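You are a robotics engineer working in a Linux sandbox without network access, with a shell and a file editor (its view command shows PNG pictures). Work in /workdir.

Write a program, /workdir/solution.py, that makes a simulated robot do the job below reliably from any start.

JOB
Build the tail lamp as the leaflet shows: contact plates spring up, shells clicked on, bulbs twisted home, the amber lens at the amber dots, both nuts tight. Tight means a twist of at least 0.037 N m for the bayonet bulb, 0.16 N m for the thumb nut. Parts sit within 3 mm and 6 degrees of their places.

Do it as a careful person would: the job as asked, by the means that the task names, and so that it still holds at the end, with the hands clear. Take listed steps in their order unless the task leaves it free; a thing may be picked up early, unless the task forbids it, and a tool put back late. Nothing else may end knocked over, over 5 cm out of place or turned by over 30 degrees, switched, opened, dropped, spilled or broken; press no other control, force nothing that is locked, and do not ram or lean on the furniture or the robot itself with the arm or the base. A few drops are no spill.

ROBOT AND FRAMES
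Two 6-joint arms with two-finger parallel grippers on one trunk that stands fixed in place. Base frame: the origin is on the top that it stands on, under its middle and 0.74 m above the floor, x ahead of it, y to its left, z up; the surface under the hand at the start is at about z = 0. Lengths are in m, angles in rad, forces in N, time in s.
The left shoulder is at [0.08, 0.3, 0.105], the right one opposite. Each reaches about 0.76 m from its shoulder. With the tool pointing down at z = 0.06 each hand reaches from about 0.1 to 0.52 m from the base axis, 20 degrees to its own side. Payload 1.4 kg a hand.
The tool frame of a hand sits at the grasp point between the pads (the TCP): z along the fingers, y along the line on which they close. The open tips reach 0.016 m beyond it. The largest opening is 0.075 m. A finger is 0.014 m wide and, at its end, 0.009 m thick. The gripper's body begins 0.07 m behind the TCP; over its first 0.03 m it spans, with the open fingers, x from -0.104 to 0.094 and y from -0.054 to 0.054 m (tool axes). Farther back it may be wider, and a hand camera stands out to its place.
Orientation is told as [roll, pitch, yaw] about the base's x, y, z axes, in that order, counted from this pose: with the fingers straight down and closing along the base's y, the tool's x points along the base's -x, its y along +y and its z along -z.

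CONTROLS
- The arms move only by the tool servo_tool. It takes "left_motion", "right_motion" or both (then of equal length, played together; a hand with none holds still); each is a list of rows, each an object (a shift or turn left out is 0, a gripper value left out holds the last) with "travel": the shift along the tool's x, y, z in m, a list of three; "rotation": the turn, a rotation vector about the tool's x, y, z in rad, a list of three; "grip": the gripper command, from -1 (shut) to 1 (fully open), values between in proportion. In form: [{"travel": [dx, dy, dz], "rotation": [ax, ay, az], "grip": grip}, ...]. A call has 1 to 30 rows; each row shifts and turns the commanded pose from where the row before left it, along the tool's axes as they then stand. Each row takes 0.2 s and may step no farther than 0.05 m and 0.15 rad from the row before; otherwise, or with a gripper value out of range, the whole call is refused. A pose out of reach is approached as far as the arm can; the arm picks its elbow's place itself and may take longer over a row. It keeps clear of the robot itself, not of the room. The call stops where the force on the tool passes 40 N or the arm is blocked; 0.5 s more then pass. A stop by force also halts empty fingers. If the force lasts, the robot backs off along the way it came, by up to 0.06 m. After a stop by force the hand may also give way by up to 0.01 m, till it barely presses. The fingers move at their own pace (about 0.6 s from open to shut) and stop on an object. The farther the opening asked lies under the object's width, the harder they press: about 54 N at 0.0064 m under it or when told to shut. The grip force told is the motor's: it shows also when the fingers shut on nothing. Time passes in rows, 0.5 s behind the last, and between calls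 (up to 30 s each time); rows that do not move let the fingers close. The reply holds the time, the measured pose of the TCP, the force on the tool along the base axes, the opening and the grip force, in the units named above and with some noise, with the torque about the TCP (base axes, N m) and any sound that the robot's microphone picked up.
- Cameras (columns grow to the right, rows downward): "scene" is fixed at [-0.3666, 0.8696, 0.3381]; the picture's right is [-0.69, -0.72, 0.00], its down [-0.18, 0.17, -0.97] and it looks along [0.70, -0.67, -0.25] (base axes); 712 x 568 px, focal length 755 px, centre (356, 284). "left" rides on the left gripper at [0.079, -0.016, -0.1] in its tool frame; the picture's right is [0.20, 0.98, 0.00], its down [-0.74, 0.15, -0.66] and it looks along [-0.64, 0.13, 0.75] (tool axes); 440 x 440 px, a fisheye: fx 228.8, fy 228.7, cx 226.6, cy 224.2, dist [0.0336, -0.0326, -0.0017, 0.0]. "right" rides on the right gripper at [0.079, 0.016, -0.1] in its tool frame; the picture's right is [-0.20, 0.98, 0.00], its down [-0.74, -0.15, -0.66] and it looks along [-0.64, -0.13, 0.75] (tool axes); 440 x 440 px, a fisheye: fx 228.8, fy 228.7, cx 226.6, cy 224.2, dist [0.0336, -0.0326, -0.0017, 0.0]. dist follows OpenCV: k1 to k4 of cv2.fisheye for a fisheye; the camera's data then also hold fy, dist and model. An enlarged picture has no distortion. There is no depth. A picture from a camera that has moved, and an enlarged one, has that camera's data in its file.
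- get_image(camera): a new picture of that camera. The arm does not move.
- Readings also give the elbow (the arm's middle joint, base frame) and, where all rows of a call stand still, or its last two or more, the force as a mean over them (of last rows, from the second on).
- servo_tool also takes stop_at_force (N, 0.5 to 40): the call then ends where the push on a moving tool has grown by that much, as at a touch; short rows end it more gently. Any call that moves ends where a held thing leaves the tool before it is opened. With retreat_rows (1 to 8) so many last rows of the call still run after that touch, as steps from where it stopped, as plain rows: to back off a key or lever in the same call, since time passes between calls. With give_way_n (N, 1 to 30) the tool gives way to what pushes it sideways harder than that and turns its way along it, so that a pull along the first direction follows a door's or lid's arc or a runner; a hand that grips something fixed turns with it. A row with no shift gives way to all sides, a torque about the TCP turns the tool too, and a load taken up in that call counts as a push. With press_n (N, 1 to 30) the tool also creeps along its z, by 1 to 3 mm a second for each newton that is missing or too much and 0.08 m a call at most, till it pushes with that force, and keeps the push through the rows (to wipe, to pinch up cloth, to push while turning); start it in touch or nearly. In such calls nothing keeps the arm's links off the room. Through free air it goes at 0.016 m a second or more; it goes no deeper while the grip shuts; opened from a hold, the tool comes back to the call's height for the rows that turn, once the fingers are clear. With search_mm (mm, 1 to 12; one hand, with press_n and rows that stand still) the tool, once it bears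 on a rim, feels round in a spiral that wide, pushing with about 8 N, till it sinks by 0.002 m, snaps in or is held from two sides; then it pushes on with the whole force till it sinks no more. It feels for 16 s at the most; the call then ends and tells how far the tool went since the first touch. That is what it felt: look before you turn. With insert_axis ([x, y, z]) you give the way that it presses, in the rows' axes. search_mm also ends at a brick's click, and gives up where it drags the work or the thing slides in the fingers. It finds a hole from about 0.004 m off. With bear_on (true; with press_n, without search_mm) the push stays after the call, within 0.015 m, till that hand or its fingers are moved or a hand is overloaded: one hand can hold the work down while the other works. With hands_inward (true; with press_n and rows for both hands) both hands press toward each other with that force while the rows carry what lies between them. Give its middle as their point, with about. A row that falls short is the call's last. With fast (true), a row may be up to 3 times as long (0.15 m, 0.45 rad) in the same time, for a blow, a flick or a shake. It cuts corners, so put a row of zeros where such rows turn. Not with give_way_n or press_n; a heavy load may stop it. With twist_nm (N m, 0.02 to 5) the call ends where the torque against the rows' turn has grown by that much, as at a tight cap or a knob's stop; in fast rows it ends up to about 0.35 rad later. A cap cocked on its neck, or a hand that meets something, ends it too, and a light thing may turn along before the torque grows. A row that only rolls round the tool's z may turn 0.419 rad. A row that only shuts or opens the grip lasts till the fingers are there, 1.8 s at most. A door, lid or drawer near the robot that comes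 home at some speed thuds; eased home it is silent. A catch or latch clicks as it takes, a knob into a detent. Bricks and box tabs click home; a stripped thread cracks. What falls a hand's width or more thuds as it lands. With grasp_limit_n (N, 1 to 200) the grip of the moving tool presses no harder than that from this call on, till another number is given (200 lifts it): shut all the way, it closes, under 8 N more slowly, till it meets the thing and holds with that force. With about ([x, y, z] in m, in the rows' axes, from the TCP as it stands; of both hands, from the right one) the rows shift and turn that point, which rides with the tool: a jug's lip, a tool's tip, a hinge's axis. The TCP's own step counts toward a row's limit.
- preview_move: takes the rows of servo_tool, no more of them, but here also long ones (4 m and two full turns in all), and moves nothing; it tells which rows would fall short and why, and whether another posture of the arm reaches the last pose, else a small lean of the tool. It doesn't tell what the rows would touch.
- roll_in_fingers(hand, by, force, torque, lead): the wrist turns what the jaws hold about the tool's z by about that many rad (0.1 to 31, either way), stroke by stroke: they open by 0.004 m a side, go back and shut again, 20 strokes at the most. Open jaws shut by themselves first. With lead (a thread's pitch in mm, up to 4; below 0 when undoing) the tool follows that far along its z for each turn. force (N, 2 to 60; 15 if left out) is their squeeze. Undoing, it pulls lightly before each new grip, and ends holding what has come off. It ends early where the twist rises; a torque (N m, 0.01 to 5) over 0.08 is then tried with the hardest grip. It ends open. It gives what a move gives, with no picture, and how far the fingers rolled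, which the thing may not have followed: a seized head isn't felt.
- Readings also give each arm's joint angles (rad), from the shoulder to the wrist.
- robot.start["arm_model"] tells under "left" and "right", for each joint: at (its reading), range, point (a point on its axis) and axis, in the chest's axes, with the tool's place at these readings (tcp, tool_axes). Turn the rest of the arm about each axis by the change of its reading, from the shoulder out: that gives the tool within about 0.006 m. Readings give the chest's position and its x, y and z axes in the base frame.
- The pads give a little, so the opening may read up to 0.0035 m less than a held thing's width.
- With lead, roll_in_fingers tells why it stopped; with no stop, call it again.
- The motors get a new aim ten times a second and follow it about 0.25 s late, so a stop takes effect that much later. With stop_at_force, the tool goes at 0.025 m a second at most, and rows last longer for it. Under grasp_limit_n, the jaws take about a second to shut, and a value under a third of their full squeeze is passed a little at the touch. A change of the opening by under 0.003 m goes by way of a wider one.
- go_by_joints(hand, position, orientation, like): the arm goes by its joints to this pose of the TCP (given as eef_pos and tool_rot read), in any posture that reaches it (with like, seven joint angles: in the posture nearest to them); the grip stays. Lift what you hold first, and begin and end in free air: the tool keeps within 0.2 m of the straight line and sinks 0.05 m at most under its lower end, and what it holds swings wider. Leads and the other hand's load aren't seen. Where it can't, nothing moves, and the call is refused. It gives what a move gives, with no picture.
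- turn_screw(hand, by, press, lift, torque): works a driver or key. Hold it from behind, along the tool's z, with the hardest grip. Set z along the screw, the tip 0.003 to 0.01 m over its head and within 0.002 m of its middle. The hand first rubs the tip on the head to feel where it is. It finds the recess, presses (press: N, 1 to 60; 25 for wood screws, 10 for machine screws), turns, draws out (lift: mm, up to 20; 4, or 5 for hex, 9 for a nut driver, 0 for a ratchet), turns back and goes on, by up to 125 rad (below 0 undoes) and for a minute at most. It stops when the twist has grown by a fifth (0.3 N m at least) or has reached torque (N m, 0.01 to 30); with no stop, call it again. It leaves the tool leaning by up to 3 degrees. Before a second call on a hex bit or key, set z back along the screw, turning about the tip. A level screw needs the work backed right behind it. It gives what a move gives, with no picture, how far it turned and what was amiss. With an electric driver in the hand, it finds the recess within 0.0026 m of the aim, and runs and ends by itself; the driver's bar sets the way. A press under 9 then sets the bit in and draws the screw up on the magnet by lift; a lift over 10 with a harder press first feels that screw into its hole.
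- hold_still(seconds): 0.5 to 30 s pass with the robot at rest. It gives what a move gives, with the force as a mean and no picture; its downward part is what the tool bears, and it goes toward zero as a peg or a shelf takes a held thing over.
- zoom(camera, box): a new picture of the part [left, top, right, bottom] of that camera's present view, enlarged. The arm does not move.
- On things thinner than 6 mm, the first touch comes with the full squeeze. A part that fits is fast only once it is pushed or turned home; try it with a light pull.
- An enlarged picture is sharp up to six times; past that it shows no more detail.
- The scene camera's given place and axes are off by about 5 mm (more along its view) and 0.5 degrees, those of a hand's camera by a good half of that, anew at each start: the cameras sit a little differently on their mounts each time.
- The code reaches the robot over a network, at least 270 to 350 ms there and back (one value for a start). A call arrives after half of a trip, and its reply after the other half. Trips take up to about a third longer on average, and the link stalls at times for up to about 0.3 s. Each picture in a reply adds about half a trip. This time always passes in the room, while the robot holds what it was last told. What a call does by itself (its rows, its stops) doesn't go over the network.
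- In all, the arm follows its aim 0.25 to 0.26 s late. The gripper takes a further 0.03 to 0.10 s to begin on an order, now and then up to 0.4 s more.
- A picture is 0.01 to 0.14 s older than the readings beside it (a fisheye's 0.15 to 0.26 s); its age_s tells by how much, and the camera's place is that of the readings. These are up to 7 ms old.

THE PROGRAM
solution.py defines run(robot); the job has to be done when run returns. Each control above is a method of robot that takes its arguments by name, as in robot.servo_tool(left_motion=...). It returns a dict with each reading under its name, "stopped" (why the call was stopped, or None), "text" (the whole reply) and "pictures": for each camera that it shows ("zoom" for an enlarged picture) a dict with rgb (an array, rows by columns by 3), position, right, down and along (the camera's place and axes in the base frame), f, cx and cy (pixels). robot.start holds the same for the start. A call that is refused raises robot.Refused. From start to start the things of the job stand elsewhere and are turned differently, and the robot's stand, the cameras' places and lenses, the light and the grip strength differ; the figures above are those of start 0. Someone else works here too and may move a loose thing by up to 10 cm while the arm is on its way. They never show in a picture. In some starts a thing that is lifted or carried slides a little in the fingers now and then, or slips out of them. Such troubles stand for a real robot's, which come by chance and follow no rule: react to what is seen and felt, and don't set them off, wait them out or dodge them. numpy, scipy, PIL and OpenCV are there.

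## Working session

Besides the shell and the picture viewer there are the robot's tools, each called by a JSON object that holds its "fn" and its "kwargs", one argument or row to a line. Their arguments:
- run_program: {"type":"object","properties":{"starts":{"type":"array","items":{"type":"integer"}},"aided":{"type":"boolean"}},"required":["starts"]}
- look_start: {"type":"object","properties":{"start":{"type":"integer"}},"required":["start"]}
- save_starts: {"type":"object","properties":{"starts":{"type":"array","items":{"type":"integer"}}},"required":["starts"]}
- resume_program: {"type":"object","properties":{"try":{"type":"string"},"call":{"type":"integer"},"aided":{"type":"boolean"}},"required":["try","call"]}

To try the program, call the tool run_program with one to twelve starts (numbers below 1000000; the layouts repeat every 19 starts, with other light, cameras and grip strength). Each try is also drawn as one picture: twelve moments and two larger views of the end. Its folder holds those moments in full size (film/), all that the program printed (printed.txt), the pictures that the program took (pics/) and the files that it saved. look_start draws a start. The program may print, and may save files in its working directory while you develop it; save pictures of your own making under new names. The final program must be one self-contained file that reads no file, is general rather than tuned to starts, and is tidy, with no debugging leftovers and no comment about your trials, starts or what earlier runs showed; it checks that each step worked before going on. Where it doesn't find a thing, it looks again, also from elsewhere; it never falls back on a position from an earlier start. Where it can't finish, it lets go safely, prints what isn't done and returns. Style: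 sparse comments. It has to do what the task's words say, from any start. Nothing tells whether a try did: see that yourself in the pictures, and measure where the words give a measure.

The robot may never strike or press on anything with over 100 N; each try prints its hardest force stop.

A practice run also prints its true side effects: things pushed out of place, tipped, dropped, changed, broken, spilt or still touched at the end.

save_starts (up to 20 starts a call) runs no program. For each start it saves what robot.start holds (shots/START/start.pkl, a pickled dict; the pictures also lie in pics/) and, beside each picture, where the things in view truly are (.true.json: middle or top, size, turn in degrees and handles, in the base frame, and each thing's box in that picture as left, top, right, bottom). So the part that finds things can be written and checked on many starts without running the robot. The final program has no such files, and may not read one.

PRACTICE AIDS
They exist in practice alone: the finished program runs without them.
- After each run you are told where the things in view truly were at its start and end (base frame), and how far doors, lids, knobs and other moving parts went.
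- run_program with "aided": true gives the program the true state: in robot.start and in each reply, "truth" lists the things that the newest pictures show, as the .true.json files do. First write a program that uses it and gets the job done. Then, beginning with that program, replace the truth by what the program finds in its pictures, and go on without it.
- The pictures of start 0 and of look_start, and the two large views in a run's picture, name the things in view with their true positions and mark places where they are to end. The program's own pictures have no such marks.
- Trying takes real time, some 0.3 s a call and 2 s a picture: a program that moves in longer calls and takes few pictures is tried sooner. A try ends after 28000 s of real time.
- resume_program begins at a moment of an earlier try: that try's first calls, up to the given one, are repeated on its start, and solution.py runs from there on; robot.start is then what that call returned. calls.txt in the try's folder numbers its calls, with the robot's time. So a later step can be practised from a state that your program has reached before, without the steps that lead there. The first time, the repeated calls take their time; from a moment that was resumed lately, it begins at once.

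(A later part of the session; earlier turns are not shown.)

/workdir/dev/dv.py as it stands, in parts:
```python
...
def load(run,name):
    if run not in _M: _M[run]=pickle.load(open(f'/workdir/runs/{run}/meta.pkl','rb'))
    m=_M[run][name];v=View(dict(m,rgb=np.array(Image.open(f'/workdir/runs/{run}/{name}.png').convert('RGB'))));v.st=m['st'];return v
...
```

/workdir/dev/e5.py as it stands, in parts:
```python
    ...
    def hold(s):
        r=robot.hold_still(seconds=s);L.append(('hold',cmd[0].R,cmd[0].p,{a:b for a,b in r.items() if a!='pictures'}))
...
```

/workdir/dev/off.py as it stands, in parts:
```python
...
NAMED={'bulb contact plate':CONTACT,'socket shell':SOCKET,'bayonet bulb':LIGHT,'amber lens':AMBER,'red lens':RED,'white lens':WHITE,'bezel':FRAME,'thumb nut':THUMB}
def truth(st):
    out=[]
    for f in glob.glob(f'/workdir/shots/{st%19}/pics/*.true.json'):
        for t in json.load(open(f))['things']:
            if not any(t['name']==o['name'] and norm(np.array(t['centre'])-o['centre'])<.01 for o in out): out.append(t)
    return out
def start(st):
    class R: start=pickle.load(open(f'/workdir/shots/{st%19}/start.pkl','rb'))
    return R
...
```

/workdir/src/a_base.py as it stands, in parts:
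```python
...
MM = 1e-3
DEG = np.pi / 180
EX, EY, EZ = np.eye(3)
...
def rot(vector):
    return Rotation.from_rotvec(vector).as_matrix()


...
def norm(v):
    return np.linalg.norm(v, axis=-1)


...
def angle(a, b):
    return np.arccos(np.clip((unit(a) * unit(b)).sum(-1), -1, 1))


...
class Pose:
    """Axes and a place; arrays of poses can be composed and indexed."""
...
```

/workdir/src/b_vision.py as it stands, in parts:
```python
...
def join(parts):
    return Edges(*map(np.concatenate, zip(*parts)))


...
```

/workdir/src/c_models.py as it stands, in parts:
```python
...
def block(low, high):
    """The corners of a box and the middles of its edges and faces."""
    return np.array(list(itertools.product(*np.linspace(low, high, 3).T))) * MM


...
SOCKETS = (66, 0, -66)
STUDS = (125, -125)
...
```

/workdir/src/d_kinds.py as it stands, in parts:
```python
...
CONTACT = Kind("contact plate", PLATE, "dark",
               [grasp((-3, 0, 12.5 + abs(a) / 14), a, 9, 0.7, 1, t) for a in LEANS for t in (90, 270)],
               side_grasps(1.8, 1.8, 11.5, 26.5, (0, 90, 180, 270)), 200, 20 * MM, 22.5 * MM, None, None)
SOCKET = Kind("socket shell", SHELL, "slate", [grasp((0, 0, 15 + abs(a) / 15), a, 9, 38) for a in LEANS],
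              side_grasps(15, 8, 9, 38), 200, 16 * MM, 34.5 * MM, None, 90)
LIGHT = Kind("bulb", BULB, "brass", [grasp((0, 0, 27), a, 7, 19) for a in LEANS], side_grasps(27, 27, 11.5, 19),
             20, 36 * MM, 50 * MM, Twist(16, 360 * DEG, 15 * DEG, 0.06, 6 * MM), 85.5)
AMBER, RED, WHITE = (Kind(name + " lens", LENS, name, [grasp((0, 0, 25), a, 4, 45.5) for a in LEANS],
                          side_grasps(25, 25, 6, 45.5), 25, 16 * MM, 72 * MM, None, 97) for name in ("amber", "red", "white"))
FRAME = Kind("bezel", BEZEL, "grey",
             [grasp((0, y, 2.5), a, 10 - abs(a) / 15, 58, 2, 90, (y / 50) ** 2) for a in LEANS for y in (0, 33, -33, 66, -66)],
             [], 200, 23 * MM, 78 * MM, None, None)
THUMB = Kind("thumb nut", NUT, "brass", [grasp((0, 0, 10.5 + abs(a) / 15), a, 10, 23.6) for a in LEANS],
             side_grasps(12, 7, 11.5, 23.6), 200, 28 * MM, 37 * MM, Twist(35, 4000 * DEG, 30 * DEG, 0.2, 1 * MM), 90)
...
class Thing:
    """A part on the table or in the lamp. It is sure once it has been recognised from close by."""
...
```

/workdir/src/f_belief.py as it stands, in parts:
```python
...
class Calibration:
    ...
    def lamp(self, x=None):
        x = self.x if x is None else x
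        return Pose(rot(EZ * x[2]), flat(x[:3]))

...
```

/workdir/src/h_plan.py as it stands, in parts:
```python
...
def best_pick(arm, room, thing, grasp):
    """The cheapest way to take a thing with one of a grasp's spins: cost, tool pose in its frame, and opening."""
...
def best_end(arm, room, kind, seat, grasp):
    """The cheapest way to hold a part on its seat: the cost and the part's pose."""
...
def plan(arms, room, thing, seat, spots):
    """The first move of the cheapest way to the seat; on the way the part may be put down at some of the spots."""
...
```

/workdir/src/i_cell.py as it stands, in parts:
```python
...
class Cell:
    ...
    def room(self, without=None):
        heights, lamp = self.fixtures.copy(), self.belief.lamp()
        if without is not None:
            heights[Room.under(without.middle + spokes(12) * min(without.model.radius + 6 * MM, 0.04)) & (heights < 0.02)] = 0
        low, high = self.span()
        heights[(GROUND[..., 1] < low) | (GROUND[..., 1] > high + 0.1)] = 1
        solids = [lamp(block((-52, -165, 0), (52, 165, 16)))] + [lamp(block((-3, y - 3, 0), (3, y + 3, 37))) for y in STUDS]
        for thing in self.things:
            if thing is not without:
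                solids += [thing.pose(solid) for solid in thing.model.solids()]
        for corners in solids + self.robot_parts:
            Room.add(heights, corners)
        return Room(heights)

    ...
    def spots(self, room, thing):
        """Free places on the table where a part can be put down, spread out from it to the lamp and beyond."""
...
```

```bash
cd /workdir; cat src/j_survey.py; cat dev/rec.py dev/xlib.py dev/dv.py dev/off.py dev/m26.py mk.sh lg.sh
```

```text
# ---------------------------------------------------------------- surveying the table

TINT = np.array([[1 / 3, 1 / 3, 1 / 3], [-1, 0, 1], [-0.5, 1, -0.5]])
COARSE = GROUND[::2, ::2]

# The least and greatest width (mm) of a blob of each shade, and the height of its middle.
BLOBS = dict(amber=(35, 80, 30), red=(35, 80, 30), white=(35, 80, 30), slate=(22, 52, 20), brass=(7, 32, 9), dark=(13, 36, 5))
Blob = namedtuple("Blob", "shade place width")

# Swing and posture (degrees) of the left arm from which its camera looks down on the table.
NEAR, MID, FAR = (-10, 99, 96, 0, 0), (-8, 82, 96, 15, 100), (12, 68, 96, -14, -105)
INNER = [(0, *MID), (-30, *MID), (-60, *MID), (-45, *FAR), (-15, *FAR), (-55, *NEAR), (-5, *NEAR)]
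OUTER = [(15, *FAR), (45, *FAR), (75, *FAR), (85, *MID), (55, *MID), (25, *MID), (45, *NEAR)]


def disc(size):
    return cv2.getStructuringElement(cv2.MORPH_ELLIPSE, (int(size) | 1,) * 2)


def table_colour(views):
    ground = COARSE[::2, ::2].reshape(-1, 3)
    ground = ground[(np.abs(ground[:, 0] - 0.3) < 0.2) & (np.abs(ground[:, 1]) < 0.45)]
    colours = []
    for view in views:
        u = view.pixels(ground)
        colours.append(sample(view.log, u[view.shows(u) & (norm(ground - view.pose.p) < 0.45)]))
    return np.median(np.vstack(colours) @ TINT.T, 0)


def shades(view, table):
    """Masks of the colours that tell things apart, by lightness, blueness and greenness beyond the table's."""
    tints = np.float32(view.log @ TINT.T - table)
    light, blue, green = cv2.split(tints)
    _, soft_blue, soft_green = cv2.split(cv2.GaussianBlur(tints, (0, 0), 1.2))
    amber = (blue < -1.1) & (green > 0)
    return dict(amber=amber, red=green < -0.3, brass=(green > 0.09) & (blue < -0.22) & ~amber,
                white=(soft_blue > 0.12) & (soft_blue < 0.29) & (light > -0.25),
                slate=(blue > 0.27) & (blue < 0.6) & (green < 0) & (light > -1),
                dark=(light < -0.75) & (blue > -0.35), jig=blue > 0.6,
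                grey=(soft_blue > 0.07) & (soft_blue < 0.3) & (light > -0.9) & (light < 0.1),
                wood=(soft_blue < -0.2) & (np.abs(soft_green) < 0.09),
                table=(soft_blue > -0.15) & (soft_blue < 0.09) & (np.abs(soft_green) < 0.05) & (light > -0.75))


def blobs(view, masks):
    found = []
    for shade, (least, most, z) in BLOBS.items():
        mask = cv2.morphologyEx(np.uint8(masks[shade] & (view.hidden == 0)), cv2.MORPH_CLOSE, disc(5 if shade == "dark" else 3))
        _, _, boxes, centres = cv2.connectedComponentsWithStats(cv2.morphologyEx(mask, cv2.MORPH_OPEN, disc(3)))
        for (x, y, w, h, area), centre in zip(boxes[1:], centres[1:]):
            place = view.on_plane(centre, z * MM)
            size = 1 / view.scale(place) / MM
            width = 2 * np.sqrt(area / np.pi) * size
            if least < width < most and max(w, h) * size < 1.4 * most and norm(place - view.pose.p) < 0.5:
                found.append(Blob(shade, place, width))
    return found


def from_above(view, images, z):
    """Images of a view laid on the coarse ground grid at a height; zero where the view does not show it."""
    u = view.pixels(COARSE + EZ * z)
    shown = view.shows(u) & (norm(COARSE - view.pose.p) < 0.55)
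    return np.array([sample(np.float32(image), u) * shown for image in images])


def best_rectangle(evidence, half):
    """Where a rectangle holds most evidence and its surroundings least: a score and its pose."""
    along = steps(np.hypot(*half) + 0.015, 2 * Room.CELL)
    grid, tries = np.dstack(np.meshgrid(along, along)), []
    for yaw in np.arange(-90, 90, 4) * DEG:
        outside = (np.abs(grid @ rot(EZ * yaw)[:2, :2]) - half).max(-1)
        kernel = np.float32(np.where(outside < 0, 1, -1.0 * (outside < 0.015)))
        score = cv2.filter2D(np.float32(evidence), -1, kernel, borderType=cv2.BORDER_CONSTANT) / (outside < 0).sum()
        tries.append((score.max(), Pose(rot(EZ * yaw), COARSE.reshape(-1, 3)[score.argmax()])))
    return max(tries, key=lambda t: t[0])


def visit(cell, arm, stations):
    """Pictures from those stations that lie within the span of the work."""
    side, views = np.sign(arm.link.base[1]), []
    low, high = cell.span()
    for station in stations:
        q = np.radians(station) * [side, 1, 1, 1, side, side]
        _, tip, points, axes = arm.link.chain(q)
        ends = np.array([tip, points[4] + 0.06 * axes[4]])[:, 1]
        if station in INNER or (ends.min() - 0.06 > low and ends.max() < high):
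            if not views and arm.tool.p[2] < 0.11:
                arm.travel(cell.belief.tool(arm.hand, q), OPENING)
            else:
                arm.follow(np.linspace(arm.q, q, 30), OPENING)
            views.append((arm, arm.look()))
    return views


def find_lamp(cell, views):
    """Finds the blue jig, calibrates both arms on it and tells its ends apart by the amber dots."""
    belief = cell.belief
    maps = []
    for arm, view in views:
        masks = shades(view, arm.table)
        maps.append(from_above(arm.unblocked(view), [np.where(masks["jig"], 1, np.where(masks["dark"], 0.3, -1))], 8 * MM)[0])
    bluest = np.argsort([-(evidence > 0.5).sum() for evidence in maps])[:4]
    _, pose, first = max(((*best_rectangle(maps[i], (0.052, 0.165)), views[i][1]) for i in bluest), key=lambda t: t[0])
    belief.x[:3] = *pose.p[:2], unrot(pose.R)[2]

    def worth(arm, view):
        return len(in_picture(arm.unblocked(view), LAMP, belief.lamp())[0]) / norm(view.pose.p - belief.lamp().p)
    sighted = []
    for arm, view in sorted(views, key=lambda pair: -worth(*pair) - 1e4 * (pair[1] is first)):
        belief.forget(arm.hand, np.ones(6))
        if worth(arm, view) > 300 and arm.sight_lamp(view):
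            sighted.append((arm, view))
    for hand in HANDS:
        belief.forget(hand, np.ones(6))
    if len(sighted) < 2:
        raise Failed("the lamp's back is not to be seen")
    dots = np.array([[(x, k * 108, 16) for x in (-18, 18)] for k in (1, -1)]) * MM
    warmth = []
    for arm, view in sighted:
        view = arm.unblocked(view)
        u = view.pixels(belief.lamp()(dots))
        warmth.append(np.where(view.shows(u), sample(view.log, u) @ TINT[1], np.nan))
    belief.x[2] += np.pi * np.argmin(np.nanmedian(np.array(warmth).transpose(1, 0, 2).reshape(2, -1), 1))


def map_ground(cell, table, wood, seen):
    """Boards are low; anything wide is taken to rise from its front, as the leaflet does."""
    def fine(mask):
        return cv2.resize(np.uint8(mask), Room.SHAPE[::-1], interpolation=cv2.INTER_NEAREST) > 0
    cell.bare = fine(table > 0.35 * seen)
    wide = cv2.morphologyEx(np.uint8(~cell.bare), cv2.MORPH_OPEN, disc(0.085 / Room.CELL)) > 0
    wide &= ~Room.under(cell.belief.lamp()(block((-75, -190, 0), (75, 190, 0))))
    wide &= np.min([norm(GROUND - corners.mean(0) * [1, 1, 0]) for corners in cell.robot_parts], 0) > 0.15
    wide = (cv2.dilate(np.uint8(wide), disc(5)) > 0) & (GROUND[..., 0] > 0.1)
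    cell.fixtures = np.float32(np.where(wide, 0.09 + 1.7 * Room.CELL * np.cumsum(wide, 1), 0.01 * fine(wood > 0.5 * seen)))


def likely_kind(shade, width):
    return THUMB if shade == "brass" and width > 19.5 else next(kind for kind in KINDS if kind.shade == shade)


def plausible(cell, shade, place):
    """Whether a blob may be a loose part rather than a bit of the robot, the lamp or the surroundings."""
    x, y, _ = np.abs(cell.belief.lamp().inv(place))
    low, high = cell.span()
    on_lamp = x < 0.036 and y < 0.146 and (shade == "dark" or min(abs(y - 0.108), y, abs(y - 0.066)) < 0.012 and x < 0.024)
    on_robot = norm(flat(place)) < 0.07 or min(norm(flat(place - arm.link.base)) for arm in cell.arms) < 0.065
    return not (on_lamp or on_robot) and place[0] > 0.02 and low < place[1] < high and cell.fixtures[Room.index(place)] < 0.1


def note_blobs(cell, found, seen):
    """Adds a thing for each cluster of blobs that no bigger thing accounts for."""
    clusters = []
    for blob in found:
        near = [c for c in clusters if c[0].shade == blob.shade and norm(np.median([b.place for b in c], 0) - blob.place) < 0.024]
        (near[0] if near else clusters.append([]) or clusters[-1]).append(blob)
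    for cluster in sorted(clusters, key=lambda c: (list(BLOBS).index(c[0].shade), -len(c))):
        shade, place = cluster[0].shade, flat(np.median([blob.place for blob in cluster], 0))
        row, column = Room.index(place)
        votes = len(cluster) / (seen[row // 2, column // 2] + 1)
        covered = any(np.min(norm(flat(thing.points - place))) < 0.012 or norm(flat(thing.middle - place)) < 0.03
                      if thing.kind is not FRAME else (np.abs(thing.pose.inv(place))[:2] < (0.045, 0.15)).all()
                      for thing in cell.things)
        if votes > 0.2 and not covered and plausible(cell, shade, place):
            cell.things.append(Thing(likely_kind(shade, np.median([blob.width for blob in cluster])), Pose(p=place), votes))


def note_bezel(cell, views, evidence):
    low, high = cell.span()
    evidence = evidence * (cell.fixtures[::2, ::2] < 0.05) * (COARSE[..., 0] > 0.1) * (COARSE[..., 1] > low) * (COARSE[..., 1] < high)
    for _ in range(3):
        _, pose = best_rectangle(evidence, (0.029, 0.138))
        evidence[Room.under(pose(block((-40, -150, 0), (40, 150, 0))))[::2, ::2]] = 0
        pose = pose.shifted(EZ * 0.014)
        shown = sorted(views, key=lambda view: -len(in_picture(view, BEZEL, pose)[0]) / norm(view.pose.p - pose.p))
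        for view in shown[:3]:
            fit = locate(view, BEZEL, pose, spread([0.02, 0.02, 0.008], [2 * DEG, 2 * DEG, 6 * DEG]), 0.035, 0.01, 6 * DEG)
            if fit.share > 0.55 and fit.count > 100:
                cell.things.append(Thing(FRAME, fit.pose, 1.0))
                return


def survey(cell, first=False):
    """Looks over the whole table with both hands, maps it and notes every loose thing anew."""
    views = []
    for stations in (INNER, OUTER):
        for arm in cell.arms:
            if not first:
                cell.engage(arm)
            views += visit(cell, arm, stations)
        if first and stations is INNER:
            for arm in cell.arms:
                arm.table = table_colour([arm.unblocked(view) for owner, view in views if owner is arm])
            find_lamp(cell, views)
    cell.things = [thing for thing in cell.things if thing.seat is not None]
    sums, found, clear = 0, [], []
    for arm, view in views:
        masks = shades(view, arm.table)
        clear.append(arm.unblocked(view))
        found += blobs(clear[-1], masks)
        sums += np.vstack([from_above(clear[-1], [masks["table"], masks["wood"], masks["grey"] | True], 0),
                           from_above(clear[-1], [masks["grey"] - 0.5 * masks["table"]], 0.017)])
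    table, wood, seen, grey = sums
    if first:
        map_ground(cell, table, wood, seen)
    if not any(thing.kind is FRAME for thing in cell.things):
        note_bezel(cell, clear, grey / np.maximum(seen, 2))
    note_blobs(cell, found, seen)


# ---- development recorder
import pickle, time, os
from PIL import Image
np.set_printoptions(linewidth=200,suppress=True,precision=1)
LOG=open('log.txt','w');N=[0];SC=np.array([MM]*3+[DEG]*3)
def P(*a): print(N[0],*a,file=LOG,flush=True)
_call=Cell.call
def _c(self,name,**k):
    r=_call(self,name,**k);N[0]+=1
    if name not in('get_image','zoom'):
        h=k.get('hand') or ('left' if 'left_motion' in k else 'right');a=self.arms[HANDS.index(h)]
        extra=[l for l in r['text'].split('\n') if l and not l.startswith(('left_','right_','t:','chest','left joint','right joint'))]
        opt={x:y for x,y in k.items() if not x.endswith('motion') and x!='hand'}
        if name!='preview_move': P(' ',name[:5],h[0],len(k.get(h+'_motion',[])),'t%.0f'%r['t'],a.tool.p*1000,'F',np.round(a.force).astype(int),'w%.1f'%(a.opening*1000),opt or '',r['stopped'] or '',extra or '')
    elif 'heard' in r['text']: P('  pic',[l for l in r['text'].split('\n') if 'heard' in l])
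    return r
Cell.call=_c
def _draw(v,model,pose,text):
    k=440/v.size.max();im=cv2.resize((255*(v.rgb/255)**.7*(1-.3*v.hidden[...,None])).astype('uint8'),None,fx=k,fy=k)
    for u in in_picture(v,model,pose)[1]: cv2.circle(im,tuple(np.round(((u+.5)*k-.5)*16).astype(int).tolist()),8,(255,0,255),-1,cv2.LINE_AA,4)
    cv2.putText(im,text,(3,14),0,.45,(255,255,0),1,cv2.LINE_AA);return im
_locate=locate
def locate(view,model,pose,prior,across,deep=0.,turn=0.):
    f=_locate(view,model,pose,prior,across,deep,turn);name={id(SHELL):'shell',id(LENS):'lens',id(BULB):'bulb',id(NUT):'nut'}.get(id(model),type(model).__name__)
    P('   fit',name,'%.2f'%f.share,f.count,f.pose.p*1000,'d',f.pose.minus(pose)/SC)
    os.makedirs('fit',exist_ok=True);Image.fromarray(_draw(view,model,f.pose,'%d %s %.2f'%(N[0],name,f.share))).save('fit/%03d_%s.jpg'%(N[0],name),quality=88)
    pickle.dump((view.pose.R,view.pose.p,f.pose.R,f.pose.p,pose.R,pose.p,np.packbits(view.hidden),prior,across,deep),open('fit/%03d_%s.pkl'%(N[0],name),'wb'))
    return f
NAMED={'bulb contact plate':CONTACT,'socket shell':SOCKET,'bayonet bulb':LIGHT,'amber lens':AMBER,'red lens':RED,'white lens':WHITE,'bezel':FRAME,'thumb nut':THUMB}
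def checkpoint(cell,name):
    b=cell.belief;T=lambda p:p and (p.R,p.p)
    d=dict(n=N[0],x=b.x,P=b.P,start=cell.start0,things=[(t.kind.name,T(t.pose),t.seat) for t in cell.things],fix=cell.fixtures,
           arms=[(T(a.aim),T(a.read),a.q,a.opening,a.held and cell.things.index(a.held),T(a.grasp)) for a in cell.arms])
    pickle.dump(d,open('ck_%s.pkl'%name,'wb'));P('== checkpoint',name)
def restore(robot,path):
    d=pickle.load(open('/workdir/runs/'+path,'rb'));now=robot.start
    class R: start=d['start']
    cell=Cell(R);cell.robot=robot;cell.start0=d['start'];cell.belief.x,cell.belief.P=d['x'],d['P'];N[0]=d['n'];cell.fixtures=d['fix'];K={k.name:k for k in NAMED.values()}
    for n,p,s in d['things']: cell.things.append(Thing(K[n],Pose(*p)));cell.things[-1].seat=s
    for a,(aim,read,q,o,h,g) in zip(cell.arms,d['arms']):
        a.aim,a.read,a.q,a.opening=Pose(*aim),Pose(*read),q,o;a.held=None if h is None else cell.things[h];a.grasp=g and Pose(*g)
    return cell
def from_truth(robot):
    import json,glob
    cell=Cell(robot);cell.start0={k:v for k,v in robot.start.items()};st=int(os.environ.get('ST',START))%19;seen=[]
    for f in glob.glob(f'/workdir/shots/{st}/pics/*.true.json'):
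        for t in json.load(open(f))['things']:
            c=np.array(t['centre'])
            if any(n==t['name'] and norm(c-x)<.01 for n,x in seen): continue
            seen.append((t['name'],c))
            if t['name']=='tail lamp back': cell.belief.x[:2]=c[:2]
            if t['name'] in NAMED:
                k=NAMED[t['name']];yaw=t['yaw']+(90 if k is FRAME else 0);th=Thing(k,Pose(rot(EZ*yaw*DEG),[c[0],c[1],max(t['foot_top_z'][0],0)]));th.tilt=t['tilt'];cell.things.append(th)
    cell.belief.P[:3,:3]=np.diag([.005,.005,.01])**2
    return cell
def off(arm,y,tag):
    d=(arm.tool@arm.grasp);s=arm.cell.seat(arm.held.kind,y);P('>>',tag,'off',(d.p-s.p)*1000,'tilt',d.z[:2]/DEG,'grasp',arm.grasp.p*1000)
def look(arm,y,tag): arm.sight_lamp();sight_held(arm,2*MM);off(arm,y,tag)
def over(cell,thing,y,grasps=None):
    kind=thing.kind;room=cell.room(thing);rise=(kind.entry-kind.rest)*MM
    move=min((best_move(a,room,thing,spun(cell.seat(kind,y),2 if kind is FRAME else 24),rise+.005,grasps) for a in cell.arms),key=lambda m:m.cost);arm=move.arm
    P('move',kind.name,move.cost,arm.hand,move.opening,np.arccos(-move.grasp.pose.z[2])/DEG)
    for a in cell.arms:
        if a is not arm and abs(a.q[0])<1: cell.park(a)
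    take(thing,move)
    arm.travel(above(arm,move.goal@arm.grasp.inv,kind.entry*MM+.010))
    look(arm,y,'first');arm.line(align(arm,cell.seat(kind,y),rise+.003),shake=SHAKE)
    look(arm,y,'second');arm.settle(align(arm,cell.seat(kind,y),rise+.003),.6*MM);off(arm,y,'settled')
    checkpoint(cell,'over_%s_%d'%(kind.name.split()[-1],y))
    return arm
def lower(arm,y,h,**k):
    r=arm.line(align(arm,arm.cell.seat(arm.held.kind,y),h*MM),2*MM,shake=(.8,.6,.3),**k);off(arm,y,'down');return r
def press(arm,n,rows=8,**k):
    return arm.play([arm.aim]*rows,press_n=n,insert_axis=(-arm.tool.R[2]).tolist(),**k)
def release(arm,y):
    thing=arm.held;thing.pose=arm.tool@arm.grasp;thing.seat=y;arm.grip(min(arm.opening+.012,OPENING));arm.held=None
    arm.line(above(arm,arm.tool,thing.points[:,2].max()+.02),.01);arm.sight_lamp();sight_thing(arm,thing,4*MM)
    P('>> left at',(thing.pose.p-arm.cell.seat(thing.kind,y).p)*1000,thing.pose.z[:2]/DEG)
def loose(cell,kind): return sorted([t for t in cell.things if t.kind is kind and t.seat is None],key=lambda t:abs(t.pose.p[1]-cell.belief.x[1]))
def T(arm,y,tag=''):
    r=arm.cell.call('get_image',camera=arm.hand);s=arm.cell.belief.lamp()([0,y*MM,0]);tr=r.get('truth') or []
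    if isinstance(tr,dict): tr=tr['things']
    P('   TRUE',tag,[(t['name'].split()[-1],*np.round(np.array(t['centre'])*1000).astype(int).tolist(),t['yaw'],t['tilt']) for t in tr if norm((np.array(t['centre'])-s)[:2])<.025])
def nudge(arm,d,rows=3,**k):
    return arm.play([arm.aim.shifted(np.array(d)*MM*(i+1)/rows) for i in range(rows)]+[arm.aim.shifted(np.array(d)*MM)]*2,**k)
def spin(arm,a,**k):
    n=int(abs(a)/.14)+1;r=arm.play([arm.aim@Pose(rot(EZ*a*(i+1)/n)) for i in range(n)],**k);P('   torque',np.array(r[arm.hand+'_ft_torque'])*1000,'roll',arm.q[5]/DEG);return r
import sys,pickle,glob,json
from PIL import Image
for _f in sorted(glob.glob('/workdir/src/[a-y]_*.py')): exec(compile(open(_f).read(),_f,'exec'))
np.set_printoptions(linewidth=200,suppress=True,precision=2)
def rpy(r): return Rotation.from_euler('xyz',r).as_matrix()@TOOL_DOWN
_M={}
def load(run,name):
    if run not in _M: _M[run]=pickle.load(open(f'/workdir/runs/{run}/meta.pkl','rb'))
    m=_M[run][name];v=View(dict(m,rgb=np.array(Image.open(f'/workdir/runs/{run}/{name}.png').convert('RGB'))));v.st=m['st'];return v
def draw(v,items,k=1.5,gamma=.7,crop=None):
    im=cv2.resize((255*(v.rgb/255)**gamma).astype('uint8'),None,fx=k,fy=k,interpolation=cv2.INTER_CUBIC)
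    for it in items:
        U=in_picture(v,*it)[1] if isinstance(it,tuple) else it
        for u in U:
            if np.abs(u).max()<3000: cv2.circle(im,tuple(np.round(((u+.5)*k-.5)*16).astype(int).tolist()),10,(255,0,255),-1,cv2.LINE_AA,4)
    return im
def label(im,t): cv2.putText(im,str(t),(3,14),0,.45,(255,255,0),1,cv2.LINE_AA);return im
def tile(ims,cols,out='/tmp/a.png'):
    h=max(i.shape[0] for i in ims);w=max(i.shape[1] for i in ims);W=np.zeros((h*((len(ims)+cols-1)//cols),w*cols,3),'uint8')
    for j,i in enumerate(ims): W[j//cols*h:j//cols*h+i.shape[0],j%cols*w:j%cols*w+i.shape[1]]=i
    Image.fromarray(W).save(out)
def calib(make,g,obs,free,sig=1.0,iters=(6,5,4,3,3,2,2),report=True):
    """obs: list of [views,pose,prior,mean]; refines model parameters g[free] by scoring edge offsets."""
    g0=dict(g);g=dict(g)
    for L in iters:
        H=np.eye(len(free))/sig**2;b=np.array([(g0[a]-g[a]) for a in free])/sig**2
        for o in obs:
            views,pose,prior,mean=o[:4];mk=lambda g:make(g,*o[4:]);m=mk(g)
            f=fit_edges(views,m,pose,prior,L,mean);o[1]=pose=f.pose;A=np.zeros((6+len(free),)*2);c=np.zeros(6+len(free));A[:6,:6]=prior;c[:6]=-prior@pose.minus(mean)
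            for v in views:
                P,u,n,ch=in_picture(v,m,pose)
                if len(u)<5: continue
                off,s=find_edges(v,m,u,n,ch,L)
                sl=np.column_stack([((v.pixels(P+e*1e-5)-u)*n).sum(1) for e in np.eye(3)])*1e5;J=[sl,np.cross(P-pose.p,sl)]
                for a in free:
                    u2=in_picture(v,mk(dict(g,**{a:g[a]+1e-3})),pose)[1]
                    d=u2[np.argmin(norm(u[:,None]-u2[None]),1)]-u;d[norm(d)>.05]=0
                    J.append((d*n).sum(1)[:,None]*1e3)
                J=np.hstack(J);w=(s>0)/(1+(off/(L/3))**2)**2/1.0
                A+=J.T@(J*w[:,None]);c+=J.T@(w*off)
            S=A[6:,:6]@np.linalg.inv(A[:6,:6]);H+=A[6:,6:]-S@A[:6,6:];b+=c[6:]-S@c[:6];o.append if 0 else None
            o_share=f.share
        for a,x in zip(free,np.linalg.solve(H,b)): g[a]+=x
    if report: print({a:round(float(g[a]),2) for a in g})
    return g
MODELS=dict(shell=SHELL,lens=LENS,bulb=BULB,nut=NUT,Plate=PLATE,Bezel=BEZEL,Lamp=LAMP)
def pic(run,n):
    calls=[int(l.split()[0]) for l in open(f'/workdir/runs/{run}/calls.txt') if l.split()[-1] in('zoom','get_image')]
    fs=[x for x in sorted(glob.glob(f'/workdir/runs/{run}/pics/*.png'),key=lambda x:int(x.split('/')[-1].split('_')[0]))];f=fs[calls.index(n)-len(calls)]
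    return View(dict(json.load(open(f[:-4]+'.json')),rgb=np.array(Image.open(f).convert('RGB'))))
def case(path):
    run=path.split('/')[-3];n,name=path.split('/')[-1][:-4].split('_');d=pickle.load(open(path,'rb'));v=pic(run,int(n));v.pose=Pose(d[0],d[1])
    v.hidden=np.unpackbits(d[6])[:v.hidden.size].reshape(v.hidden.shape);v.n=int(n)
    return v,MODELS.get(name),Pose(d[2],d[3]),Pose(d[4],d[5]),d[7],d[8],d[9]
SC=np.array([MM]*3+[DEG]*3)
exec(open('/workdir/dev/dv.py').read())
NAMED={'bulb contact plate':CONTACT,'socket shell':SOCKET,'bayonet bulb':LIGHT,'amber lens':AMBER,'red lens':RED,'white lens':WHITE,'bezel':FRAME,'thumb nut':THUMB}
def truth(st):
    out=[]
    for f in glob.glob(f'/workdir/shots/{st%19}/pics/*.true.json'):
        for t in json.load(open(f))['things']:
            if not any(t['name']==o['name'] and norm(np.array(t['centre'])-o['centre'])<.01 for o in out): out.append(t)
    return out
def start(st):
    class R: start=pickle.load(open(f'/workdir/shots/{st%19}/start.pkl','rb'))
    return R
def survey_views(run):
    class R: start=pickle.load(open(f'/workdir/runs/{run}/start.pkl','rb'))
    cell=Cell(R);views=[]
    for f in sorted(glob.glob(f'/workdir/runs/{run}/pics/*.png'),key=lambda x:int(x.split('/')[-1].split('_')[0])):
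        hand=f[:-4].split('_')[-1]
        if hand in HANDS:
            arm=cell.arms[HANDS.index(hand)];views.append(arm.view(dict(json.load(open(f[:-4]+'.json')),rgb=np.array(Image.open(f).convert('RGB')))))
    return cell,views
exec(open('/workdir/dev/off.py').read())
import time
ims=[]
for st in range(19,29):
    t0=time.time();cell,views=survey_views(f'019_start{st}');todo={h:[v for v in views if v.hand==h][1:] for h in HANDS}
    def visit(cell,arm,stations):
        V=todo[arm.hand];k=[0,1,2,3,4,11,12] if stations is INNER else [5,6,7,8,9,10,13];return [(arm,V[i]) for i in k if i<len(V)]
    survey(cell,True);tr=[t for t in truth(st) if t['name'] in NAMED];fp=[];hit={}
    for th in cell.things:
        m=[k for k,t in enumerate(tr) if NAMED[t['name']].shade==th.kind.shade and norm(flat(th.middle-t['centre']))<.035 and k not in hit]
        if m: hit[m[0]]=th
        else: fp.append((th.kind.name,round(float(th.votes),2),np.int32(th.middle[:2]/MM).tolist()))
    print(st,'%.0fs'%(time.time()-t0),np.int32(cell.belief.x[:3]/[MM,MM,DEG]),'miss',[t['name'] for k,t in enumerate(tr) if k not in hit],'wrong',[tr[k]['name'] for k,h in hit.items() if h.kind is not NAMED[tr[k]['name']]],'minvote %.2f'%min(h.votes for h in hit.values()),'maxerr',int(max(norm(flat(h.middle-tr[k]['centre'])) for k,h in hit.items())/MM),'FP',fp)
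    pickle.dump((cell.fixtures,cell.bare,cell.belief.x,cell.belief.P),open(f'/tmp/map{st}.pkl','wb'))
    r=cell.room();ims.append(np.uint8(255*np.dstack([r.field[20]<0,cell.bare*.4,r.field[0]<0]))[::-2,::2])
tile(ims,10)
#!/bin/sh
cd /workdir; cat src/[a-y]_*.py dev/rec.py "$@" > solution.py; python3 -m py_compile solution.py
#!/bin/sh
# lg.sh RUN [grep -v pattern]
sed -e "s/, 'insert_axis.*]}/}/" -e "s/[(',]//g" -e 's/  */ /g' -e 's/\.0 / /g' runs/$1*/log.txt | cut -c1-190
```

```bash
cd /workdir; cat > dev/m27.py <<'EOF'
exec(open('/workdir/dev/off.py').read())
import time,os
def world(st):
    cell=Cell(start(st));tr=truth(st)
    if os.path.exists(f'/tmp/map{st+19}.pkl'): cell.fixtures,cell.bare=pickle.load(open(f'/tmp/map{st+19}.pkl','rb'))[:2]
    else: cell.bare[:]=True
    for t in tr:
        c=np.array(t['centre'])
        if t['name']=='tail lamp back': cell.belief.x[:2]=c[:2]
        if t['name'] in NAMED:
            k=NAMED[t['name']];yaw=t['yaw']+(90 if k is FRAME else 0);th=Thing(k,Pose(rot(EZ*yaw*DEG),[c[0],c[1],max(t['foot_top_z'][0],0)]));th.tilt=t['tilt'];cell.things.append(th)
    return cell
if __name__=='__main__':
  for st in map(int,sys.argv[1:]):
    cell=world(st);out=[];t0=time.time()
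    for kind,ys in ((CONTACT,SOCKETS),(SOCKET,SOCKETS),(LIGHT,SOCKETS),(RED,[0]),(AMBER,[66]),(WHITE,[-66]),(FRAME,[0]),(THUMB,STUDS)):
        for y in ys:
            seat=cell.seat(kind,y);c=[t for t in cell.things if t.kind is kind and t.seat is None]
            if not c: out.append(kind.name[:2]+'?');cell.things.append(Thing(kind,seat));cell.things[-1].seat=y;continue
            th=min(c,key=lambda t:norm(t.middle-seat.p));s=kind.name[:2]+':'
            for n in range(4):
                room=cell.room(th);m=plan(cell.arms,room,th,seat,cell.spots(room,th))
                s+=m.arm.hand[0]+'%d'%round(angle(m.hold.z,-EZ)/DEG)+('(%.0f)'%m.cost if m.cost>=5 else '')
                th.pose=m.goal
                if m.final or np.isinf(m.cost): break
                s+='>'
            th.pose=seat;th.seat=y;out.append(s)
    print(st,np.int32(cell.belief.x[:2]/MM),'%.0fs'%(time.time()-t0),' '.join(out),flush=True)
EOF
ls /tmp/map*.pkl | wc -l; (python3 dev/m27.py 0 1 2 3 4 5 6 7 8 9 > /tmp/o1 2>&1 &  python3 dev/m27.py 10 11 12 13 14 15 16 17 18 > /tmp/o2 2>&1; wait); cat /tmp/o1 /tmp/o2
```

```text
10
0 [0 0] 24s co:l0(inf) co:l0(inf) co:l0(inf) so:l0(inf) so:l0(inf) so:l0(inf) bu:l0(inf) bu:l0(inf) bu:l0(inf) re:l0(inf) am:l0(inf) wh:l0(inf) be:l0(inf) th:r0 th:r0
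1 [0 0] 21s co:l0(inf) co:l0(inf) co:l0(inf) so:l0(inf) so:l0(inf) so:l0(inf) bu:l0(inf) bu:l0(inf) bu:l0(inf) re:l0(inf) am:l0(inf) wh:l0(inf) be:l0(inf) th:r0 th:l0
2 [0 0] 21s co:l0(inf) co:l0(inf) co:l0(inf) so:l0(inf) so:l0(inf) so:l0(inf) bu:l0(inf) bu:l0(inf) bu:l0(inf) re:l0(inf) am:l0(inf) wh:l0(inf) be:l0(inf) th:r0 th:l0(inf)
3 [0 0] 20s co:l0(inf) co:l0(inf) co:l0(inf) so:l0(inf) so:l0(inf) so:l0(inf) bu:l0(inf) bu:l0(inf) bu:l0(inf) re:l0(inf) am:l0(inf) wh:l0(inf) be:l0(inf) th:r0 th:l0
4 [0 0] 21s co:l0(inf) co:l0(inf) co:l0(inf) so:l0(inf) so:l0(inf) so:l0(inf) bu:l0(inf) bu:l0(inf) bu:l0(inf) re:l0(inf) am:l0(inf) wh:l0(inf) be:l0(inf) th:r0 th:l0
5 [0 0] 23s co:l0(inf) co:l0(inf) co:l0(inf) so:l0(inf) so:l0(inf) so:l0(inf) bu:l0(inf) bu:l0(inf) bu:l0(inf) re:l0(inf) am:l0(inf) wh:l0(inf) be:l0(inf) th:r0 th:r0
6 [0 0] 22s co:l0(inf) co:l0(inf) co:l0(inf) so:l0(inf) so:l0(inf) so:l0(inf) bu:l0(inf) bu:l0(inf) bu:l0(inf) re:l0(inf) am:l0(inf) wh:l0(inf) be:l0(inf) th:r0 th:l0
7 [0 0] 24s co:l0(inf) co:l0(inf) co:l0(inf) so:l0(inf) so:l0(inf) so:l0(inf) bu:l0(inf) bu:l0(inf) bu:l0(inf) re:l0(inf) am:l0(inf) wh:l0(inf) be:l0(inf) th:r0 th:r43(9)>l0
8 [0 0] 23s co:l0(inf) co:l0(inf) co:l0(inf) so:l0(inf) so:l0(inf) so:l0(inf) bu:l0(inf) bu:l0(inf) bu:l0(inf) re:l0(inf) am:l0(inf) wh:l0(inf) be:l0(inf) th:r0 th:r0(6)
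9 [0 0] 24s co:l0(inf) co:l0(inf) co:l0(inf) so:l0(inf) so:l0(inf) so:l0(inf) bu:l0(inf) bu:l0(inf) bu? re:l0(inf) am:l0(inf) wh:l0(inf) be:l0(inf) th:r0 th:r0(6)
10 [0 0] 23s co:l0(inf) co:l0(inf) co:l0(inf) so:l0(inf) so:l0(inf) so:l0(inf) bu:l0(inf) bu:l0(inf) bu:l0(inf) re:l0(inf) am:l0(inf) wh:l0(inf) be:l0(inf) th:r0 th:r0
11 [0 0] 22s co:l0(inf) co:l0(inf) co:l0(inf) so:l0(inf) so:l0(inf) so:l0(inf) bu:l0(inf) bu:l0(inf) bu:l0(inf) re:l0(inf) am:l0(inf) wh:l0(inf) be:l0(inf) th:r0 th:l0(inf)
12 [ 360 -200] 15s co:r0 co:r10 co:r30 so:r10 so:r30 so:r43 bu:r0 bu:r0 bu:r0 re:l43 am:r20 wh:r20 be:l0(inf) th:r0 th:r0
13 [ 360 -300] 13s co:r0 co:r0 co:r0 so:r0 so:r0 so:r10 bu:r0 bu:r0 bu:r0 re:r30 am:r10 wh:r37 be:l0(inf) th:r0 th:r0
14 [ 360 -200] 12s co:r0 co:r0 co:r0 so:r0 so:r20 so:r30 bu:r0 bu:r0 bu? re:l43 am:r20 wh:r37 be:l0(inf) th:r0 th:r0
15 [0 0] 19s co:l0(inf) co:l0(inf) co:l0(inf) so:l0(inf) so:l0(inf) so:l0(inf) bu:l0(inf) bu:l0(inf) bu:l0(inf) re:l0(inf) am:l0(inf) wh:l0(inf) be:l0(inf) th:r0 th:r0(6)
16 [0 0] 23s co:l0(inf) co:l0(inf) co:l0(inf) so:l0(inf) so:l0(inf) so:l0(inf) bu:l0(inf) bu:l0(inf) bu:l0(inf) re:l0(inf) am:l0(inf) wh:l0(inf) be:l0(inf) th:r0 th:r0
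17 [0 0] 21s co:l0(inf) co:l0(inf) co:l0(inf) so:l0(inf) so:l0(inf) so:l0(inf) bu:l0(inf) bu:l0(inf) bu:l0(inf) re:l0(inf) am:l0(inf) wh:l0(inf) be:l0(inf) th:r0 th:r0
18 [0 0] 22s co:l0(inf) co:l0(inf) co:l0(inf) so:l0(inf) so:l0(inf) so:l0(inf) bu:l0(inf) bu:l0(inf) bu:l0(inf) re:l0(inf) am:l0(inf) wh:l0(inf) be:l0(inf) th:r0 th:r0(6)
```

```bash
cd /workdir; cat > /tmp/t.py <<'EOF'
exec(open('/workdir/dev/off.py').read())
for st in range(19):
    tr=truth(st);print(st,[(t['name'][:14],*np.int32(np.round(np.array(t['centre'][:2])*1000)).tolist(),t['yaw']) for t in tr if t['name'] not in NAMED or t['name']=='bezel'])
EOF
python3 /tmp/t.py | tr -d "'," | cut -c1-330
```

```text
0 [(bezel 477 -223 -88.0) (bezel rest 477 -223 -88.0)]
1 [(bezel 476 -98 -93.0) (bezel rest 476 -98 -93.0)]
2 [(bezel 479 -640 -96.0) (bulb block 260 -575 -90.0)]
3 [(bezel 390 -119 -90.0) (taped shell ca 555 -370 -95.0)]
4 [(bezel 434 -70 -92.0) (plate board 193 519 -91.0)]
5 [(bezel 476 -149 -91.0) (bezel rest 476 -149 -91.0)]
6 [(bezel 410 -123 -77.0) (bezel rest 410 -123 -77.0)]
7 [(bezel 420 -577 -96.0) (bulb block 210 -525 -90.0)]
8 [(bezel 486 -251 -88.0) (bezel rest 486 -251 -88.0)]
9 [(bezel 465 -411 -75.0) (bezel rest 465 -411 -75.0) (bulb block 260 -375 -90.0)]
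10 [(bezel 434 -237 -100.0) (bezel rest 434 -237 -100.0)]
11 [(bezel 468 -595 -94.0) (bulb block 260 -575 -90.0)]
12 [(bezel 493 -535 -90.0) (tail lamp back 360 -200 -90.0)]
13 [(bezel 431 -652 -89.0) (tail lamp back 360 -300 -90.0)]
14 [(bezel 449 -548 -92.0) (tail lamp back 360 -200 -90.0) (taped lens car 645 300 -87.0)]
15 [(bezel 429 -258 -93.0) (bezel rest 429 -258 -93.0)]
16 [(bezel 485 -95 -90.0) (plate board 119 445 -52.0)]
17 [(bezel 418 -94 -93.0) (plate board 210 440 -90.0)]
18 [(bezel 485 -495 -90.0) (bulb block 260 -475 -90.0)]
```

```bash
cd /workdir; sed -i "s/^    for t in tr:/    cell.belief.x[:2]=np.array(LAMPS[st])\/100\n    for t in tr:/; s/^def world/LAMPS={0:(36,10),1:(36,15),2:(36,-30),3:(26,15),4:(31,25),5:(36,10),6:(31,20),7:(31,-25),8:(36,0),9:(36,-10),10:(36,5),11:(36,-30),12:(36,-20),13:(36,-30),14:(36,-20),15:(36,5),16:(36,15),17:(31,20),18:(36,-20)}\ndef world/" dev/m27.py
cat > /tmp/t.py <<'EOF'
__name__='x';exec(open('/workdir/dev/m27.py').read())
for st in (12,2,0):
    cell=world(st);th=[t for t in cell.things if t.kind is FRAME][0]
    for k,y in ((AMBER,66),(RED,0),(WHITE,-66)): cell.things.append(Thing(k,cell.seat(k,y)))
    room=cell.room(th);seat=cell.seat(FRAME,0)
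    for arm in cell.arms:
        if st!=0 and arm.hand=='left': continue
        print(st,arm.hand)
        print(' pick',np.array([best_pick(arm,room,th,g)[0] for g in FRAME.grasps]).reshape(-1,5).T.round(1))
        print(' end',np.array([best_end(arm,room,FRAME,seat,g)[0] for g in FRAME.grasps]).reshape(-1,5).T.round(1))
EOF
python3 /tmp/t.py
```

```text
12 right
 pick [[1.2 inf 0.7 0.3 0.4 0.1 0.4 0.1 0.4 0.1]
 [0.6 1.7 0.4 0.9 0.3 0.2 0.2 0.1 0.3 0.1]
 [inf 0.4 1.4 0.2 0.9 0.1 0.7 0.1 0.7 0.1]
 [0.3 0.7 0.2 inf 0.2 0.4 0.2 0.1 0.2 0.1]
 [0.7 0.2 inf 0.1 inf 0.1 1.7 0.1 1.7 0.1]]
 end [[inf inf inf inf inf inf inf inf inf inf]
 [inf inf inf inf inf inf inf inf inf inf]
 [inf inf inf inf inf inf inf inf inf inf]
 [inf inf inf inf inf inf inf inf inf inf]
 [inf inf inf inf inf inf inf inf inf inf]]
2 right
 pick [[inf inf inf inf 1.4 1.6 1.2 0.3 inf 0.2]
 [inf inf 1.2 inf 0.9 inf 0.6 1.  inf 0.3]
 [inf inf inf inf inf 0.6 inf 0.3 inf 0.2]
 [1.4 inf 0.8 inf 0.6 inf inf inf inf 1. ]
 [inf inf inf 1.2 inf 0.8 inf 0.7 inf 0.7]]
 end [[inf inf inf inf inf inf inf inf inf inf]
 [inf inf inf inf inf inf inf inf inf inf]
 [inf inf inf inf inf inf inf inf inf inf]
 [inf inf inf inf inf inf inf inf inf inf]
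 [inf inf inf inf inf inf inf inf inf inf]]
0 left
 pick [[inf inf inf inf inf inf inf inf inf inf]
 [inf inf inf inf inf inf inf inf inf inf]
 [inf inf inf inf inf inf inf inf inf inf]
 [inf inf inf inf inf inf inf inf inf inf]
 [inf inf inf inf inf inf inf inf inf inf]]
 end [[inf inf inf inf inf inf inf inf inf inf]
 [inf inf inf inf inf inf inf inf inf inf]
 [inf inf inf inf inf inf inf inf inf inf]
 [inf inf inf inf inf inf inf inf inf inf]
 [inf inf inf inf inf inf inf inf inf inf]]
0 right
 pick [[0.1 0.1 0.1 0.1 0.1 0.1 0.1 0.1 0.2 0.2]
 [0.1 0.1 0.2 0.1 0.2 0.1 0.2 0.1 0.2 0.1]
 [0.2 0.2 0.1 0.3 0.1 0.3 0.1 0.3 0.2 0.3]
 [0.2 0.2 0.2 0.2 0.2 0.2 0.2 0.2 0.3 0.2]
 [0.2 0.2 0.2 0.2 0.2 0.3 0.2 0.4 0.3 0.6]]
 end [[inf inf inf inf inf inf inf inf inf inf]
 [inf inf inf inf inf inf inf inf inf inf]
 [inf inf inf inf inf inf inf inf inf inf]
 [inf inf inf inf inf inf inf inf inf inf]
 [inf inf inf inf inf inf inf inf inf inf]]
```

```bash
cd /workdir; python3 - <<'EOF'
p='src/i_cell.py';s=open(p).read()
s=s.replace("""        solids = [lamp(block((-52, -165, 0), (52, 165, 16)))] + [lamp(block((-3, y - 3, 0), (3, y + 3, 37))) for y in STUDS]
""","""        solids = [lamp(block((-52, -165, 0), (52, 165, 8))), lamp(block((-29, -140, 0), (29, 140, 15.5)))]
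        solids += [lamp(block((-3, y - 3, 0), (3, y + 3, 37))) for y in STUDS]
""")
open(p,'w').write(s)
EOF
(python3 dev/m27.py 0 1 2 3 4 5 6 7 8 9 > /tmp/o1 2>&1 &  python3 dev/m27.py 10 11 12 13 14 15 16 17 18 > /tmp/o2 2>&1; wait); cat /tmp/o1 /tmp/o2
```

```text
0 [360 100] 17s co:l0 co:l10 co:l0 so:l10 so:l0 so:l10 bu:l0 bu:r0>l0 bu:l0 re:l20 am:l20 wh:l10 be:r20 th:l0 th:r0
1 [360 150] 17s co:l10 co:l0 co:l0 so:l0 so:l0 so:l0 bu:l0 bu:l0 bu:r0(5)>l0 re:l10 am:l10 wh:l10 be:r30 th:l0 th:l0
2 [ 360 -300] 14s co:r0 co:r10 co:r30 so:r0 so:r0 so:r0 bu:r0 bu:r0 bu:r0 re:r43 am:r10 wh:r43 be:r10 th:r0 th:r0
3 [260 150] 13s co:l10 co:l0 co:l0 so:l0 so:l0 so:l0 bu:l0 bu:l0 bu:r0 re:l0 am:l10 wh:l0 be:r20 th:l0 th:r0
4 [310 250] 14s co:l0 co:l10 co:l0 so:l10 so:l0 so:l0 bu:l0 bu:l0 bu:l0 re:l20 am:l0 wh:l20 be:l20 th:l0 th:l0
5 [360 100] 17s co:l10 co:l20 co:l0 so:l0 so:l0 so:l10 bu:l0 bu:l0 bu:r0>l0 re:l30 am:l10 wh:l10 be:r20 th:l0 th:r0
6 [310 200] 17s co:l30 co:l0 co:l0 so:l0 so:l0 so:l0 bu:l0 bu:l0 bu:l0 re:l0 am:l20 wh:l0 be:l30 th:l0 th:l0
7 [ 310 -250] 19s co:l30 co:r0 co:r0 so:r0 so:r0 so:r20 bu:r0 bu:r0 bu:r0 re:r30 am:r0 wh:r37 be:r10 th:r0 th:r0
8 [360   0] 20s co:l0 co:l0 co:l10 so:l0 so:l10 so:l10 bu:l0 bu:r0 bu:r0 re:l10 am:l10 wh:l20 be:r10 th:r0(5)>l0 th:r0
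9 [ 360 -100] 17s co:r10 co:l10 co:r30 so:r10 so:l20 so:l30 bu:r0 bu:r0 bu? re:l30 am:l10 wh:l37 be:r0 th:r0 th:r0
10 [360  50] 16s co:l0(inf) co:l0 co:l0 so:l0 so:l0 so:l10 bu:l0 bu:l0 bu:r0 re:l20 am:l10 wh:l30 be:r10 th:l0 th:r0
11 [ 360 -300] 16s co:r0 co:r0 co:r0 so:r0 so:r10 so:r0 bu:r0 bu:r0 bu:r0 re:l10(5)>r20 am:r10 wh:r37 be:r20 th:r0 th:r0
12 [ 360 -200] 13s co:r0 co:r10 co:r30 so:r10 so:r30 so:r43 bu:r0 bu:r0 bu:r0 re:l43 am:r20 wh:r20 be:r10 th:r0 th:r0
13 [ 360 -300] 12s co:r0 co:r0 co:r0 so:r0 so:r0 so:r10 bu:r0 bu:r0 bu:r0 re:r30 am:r10 wh:r37 be:r20 th:r0 th:r0
14 [ 360 -200] 11s co:r0 co:r0 co:r0 so:r0 so:r20 so:r30 bu:r0 bu:r0 bu? re:l43 am:r20 wh:r37 be:r10 th:r0 th:r0
15 [360  50] 16s co:l0 co:l0 co:l0 so:l0 so:l0 so:l10 bu:l0 bu:r0>l0 bu:r0 re:l10 am:l10 wh:l10 be:r10 th:l0 th:r0
16 [360 150] 17s co:l0 co:l10 co:l0 so:l0 so:l0 so:l10 bu:l0 bu:l0 bu:l0 re:l20 am:l0 wh:l10 be:r30 th:l0(inf) th:r0
17 [310 200] 21s co:l30 co:l0 co:l0 so:l0 so:l0 so:l0 bu:l0 bu:l30(6)>l0 bu:r0>l0 re:l20 am:l0 wh:l0 be:l30 th:l0 th:r0
18 [ 360 -200] 18s co:r0 co:r10 co:r30 so:r10 so:r0 so:r43 bu:r0 bu:r0 bu:r0 re:l43 am:r20 wh:r30 be:r10 th:r0 th:r0
```

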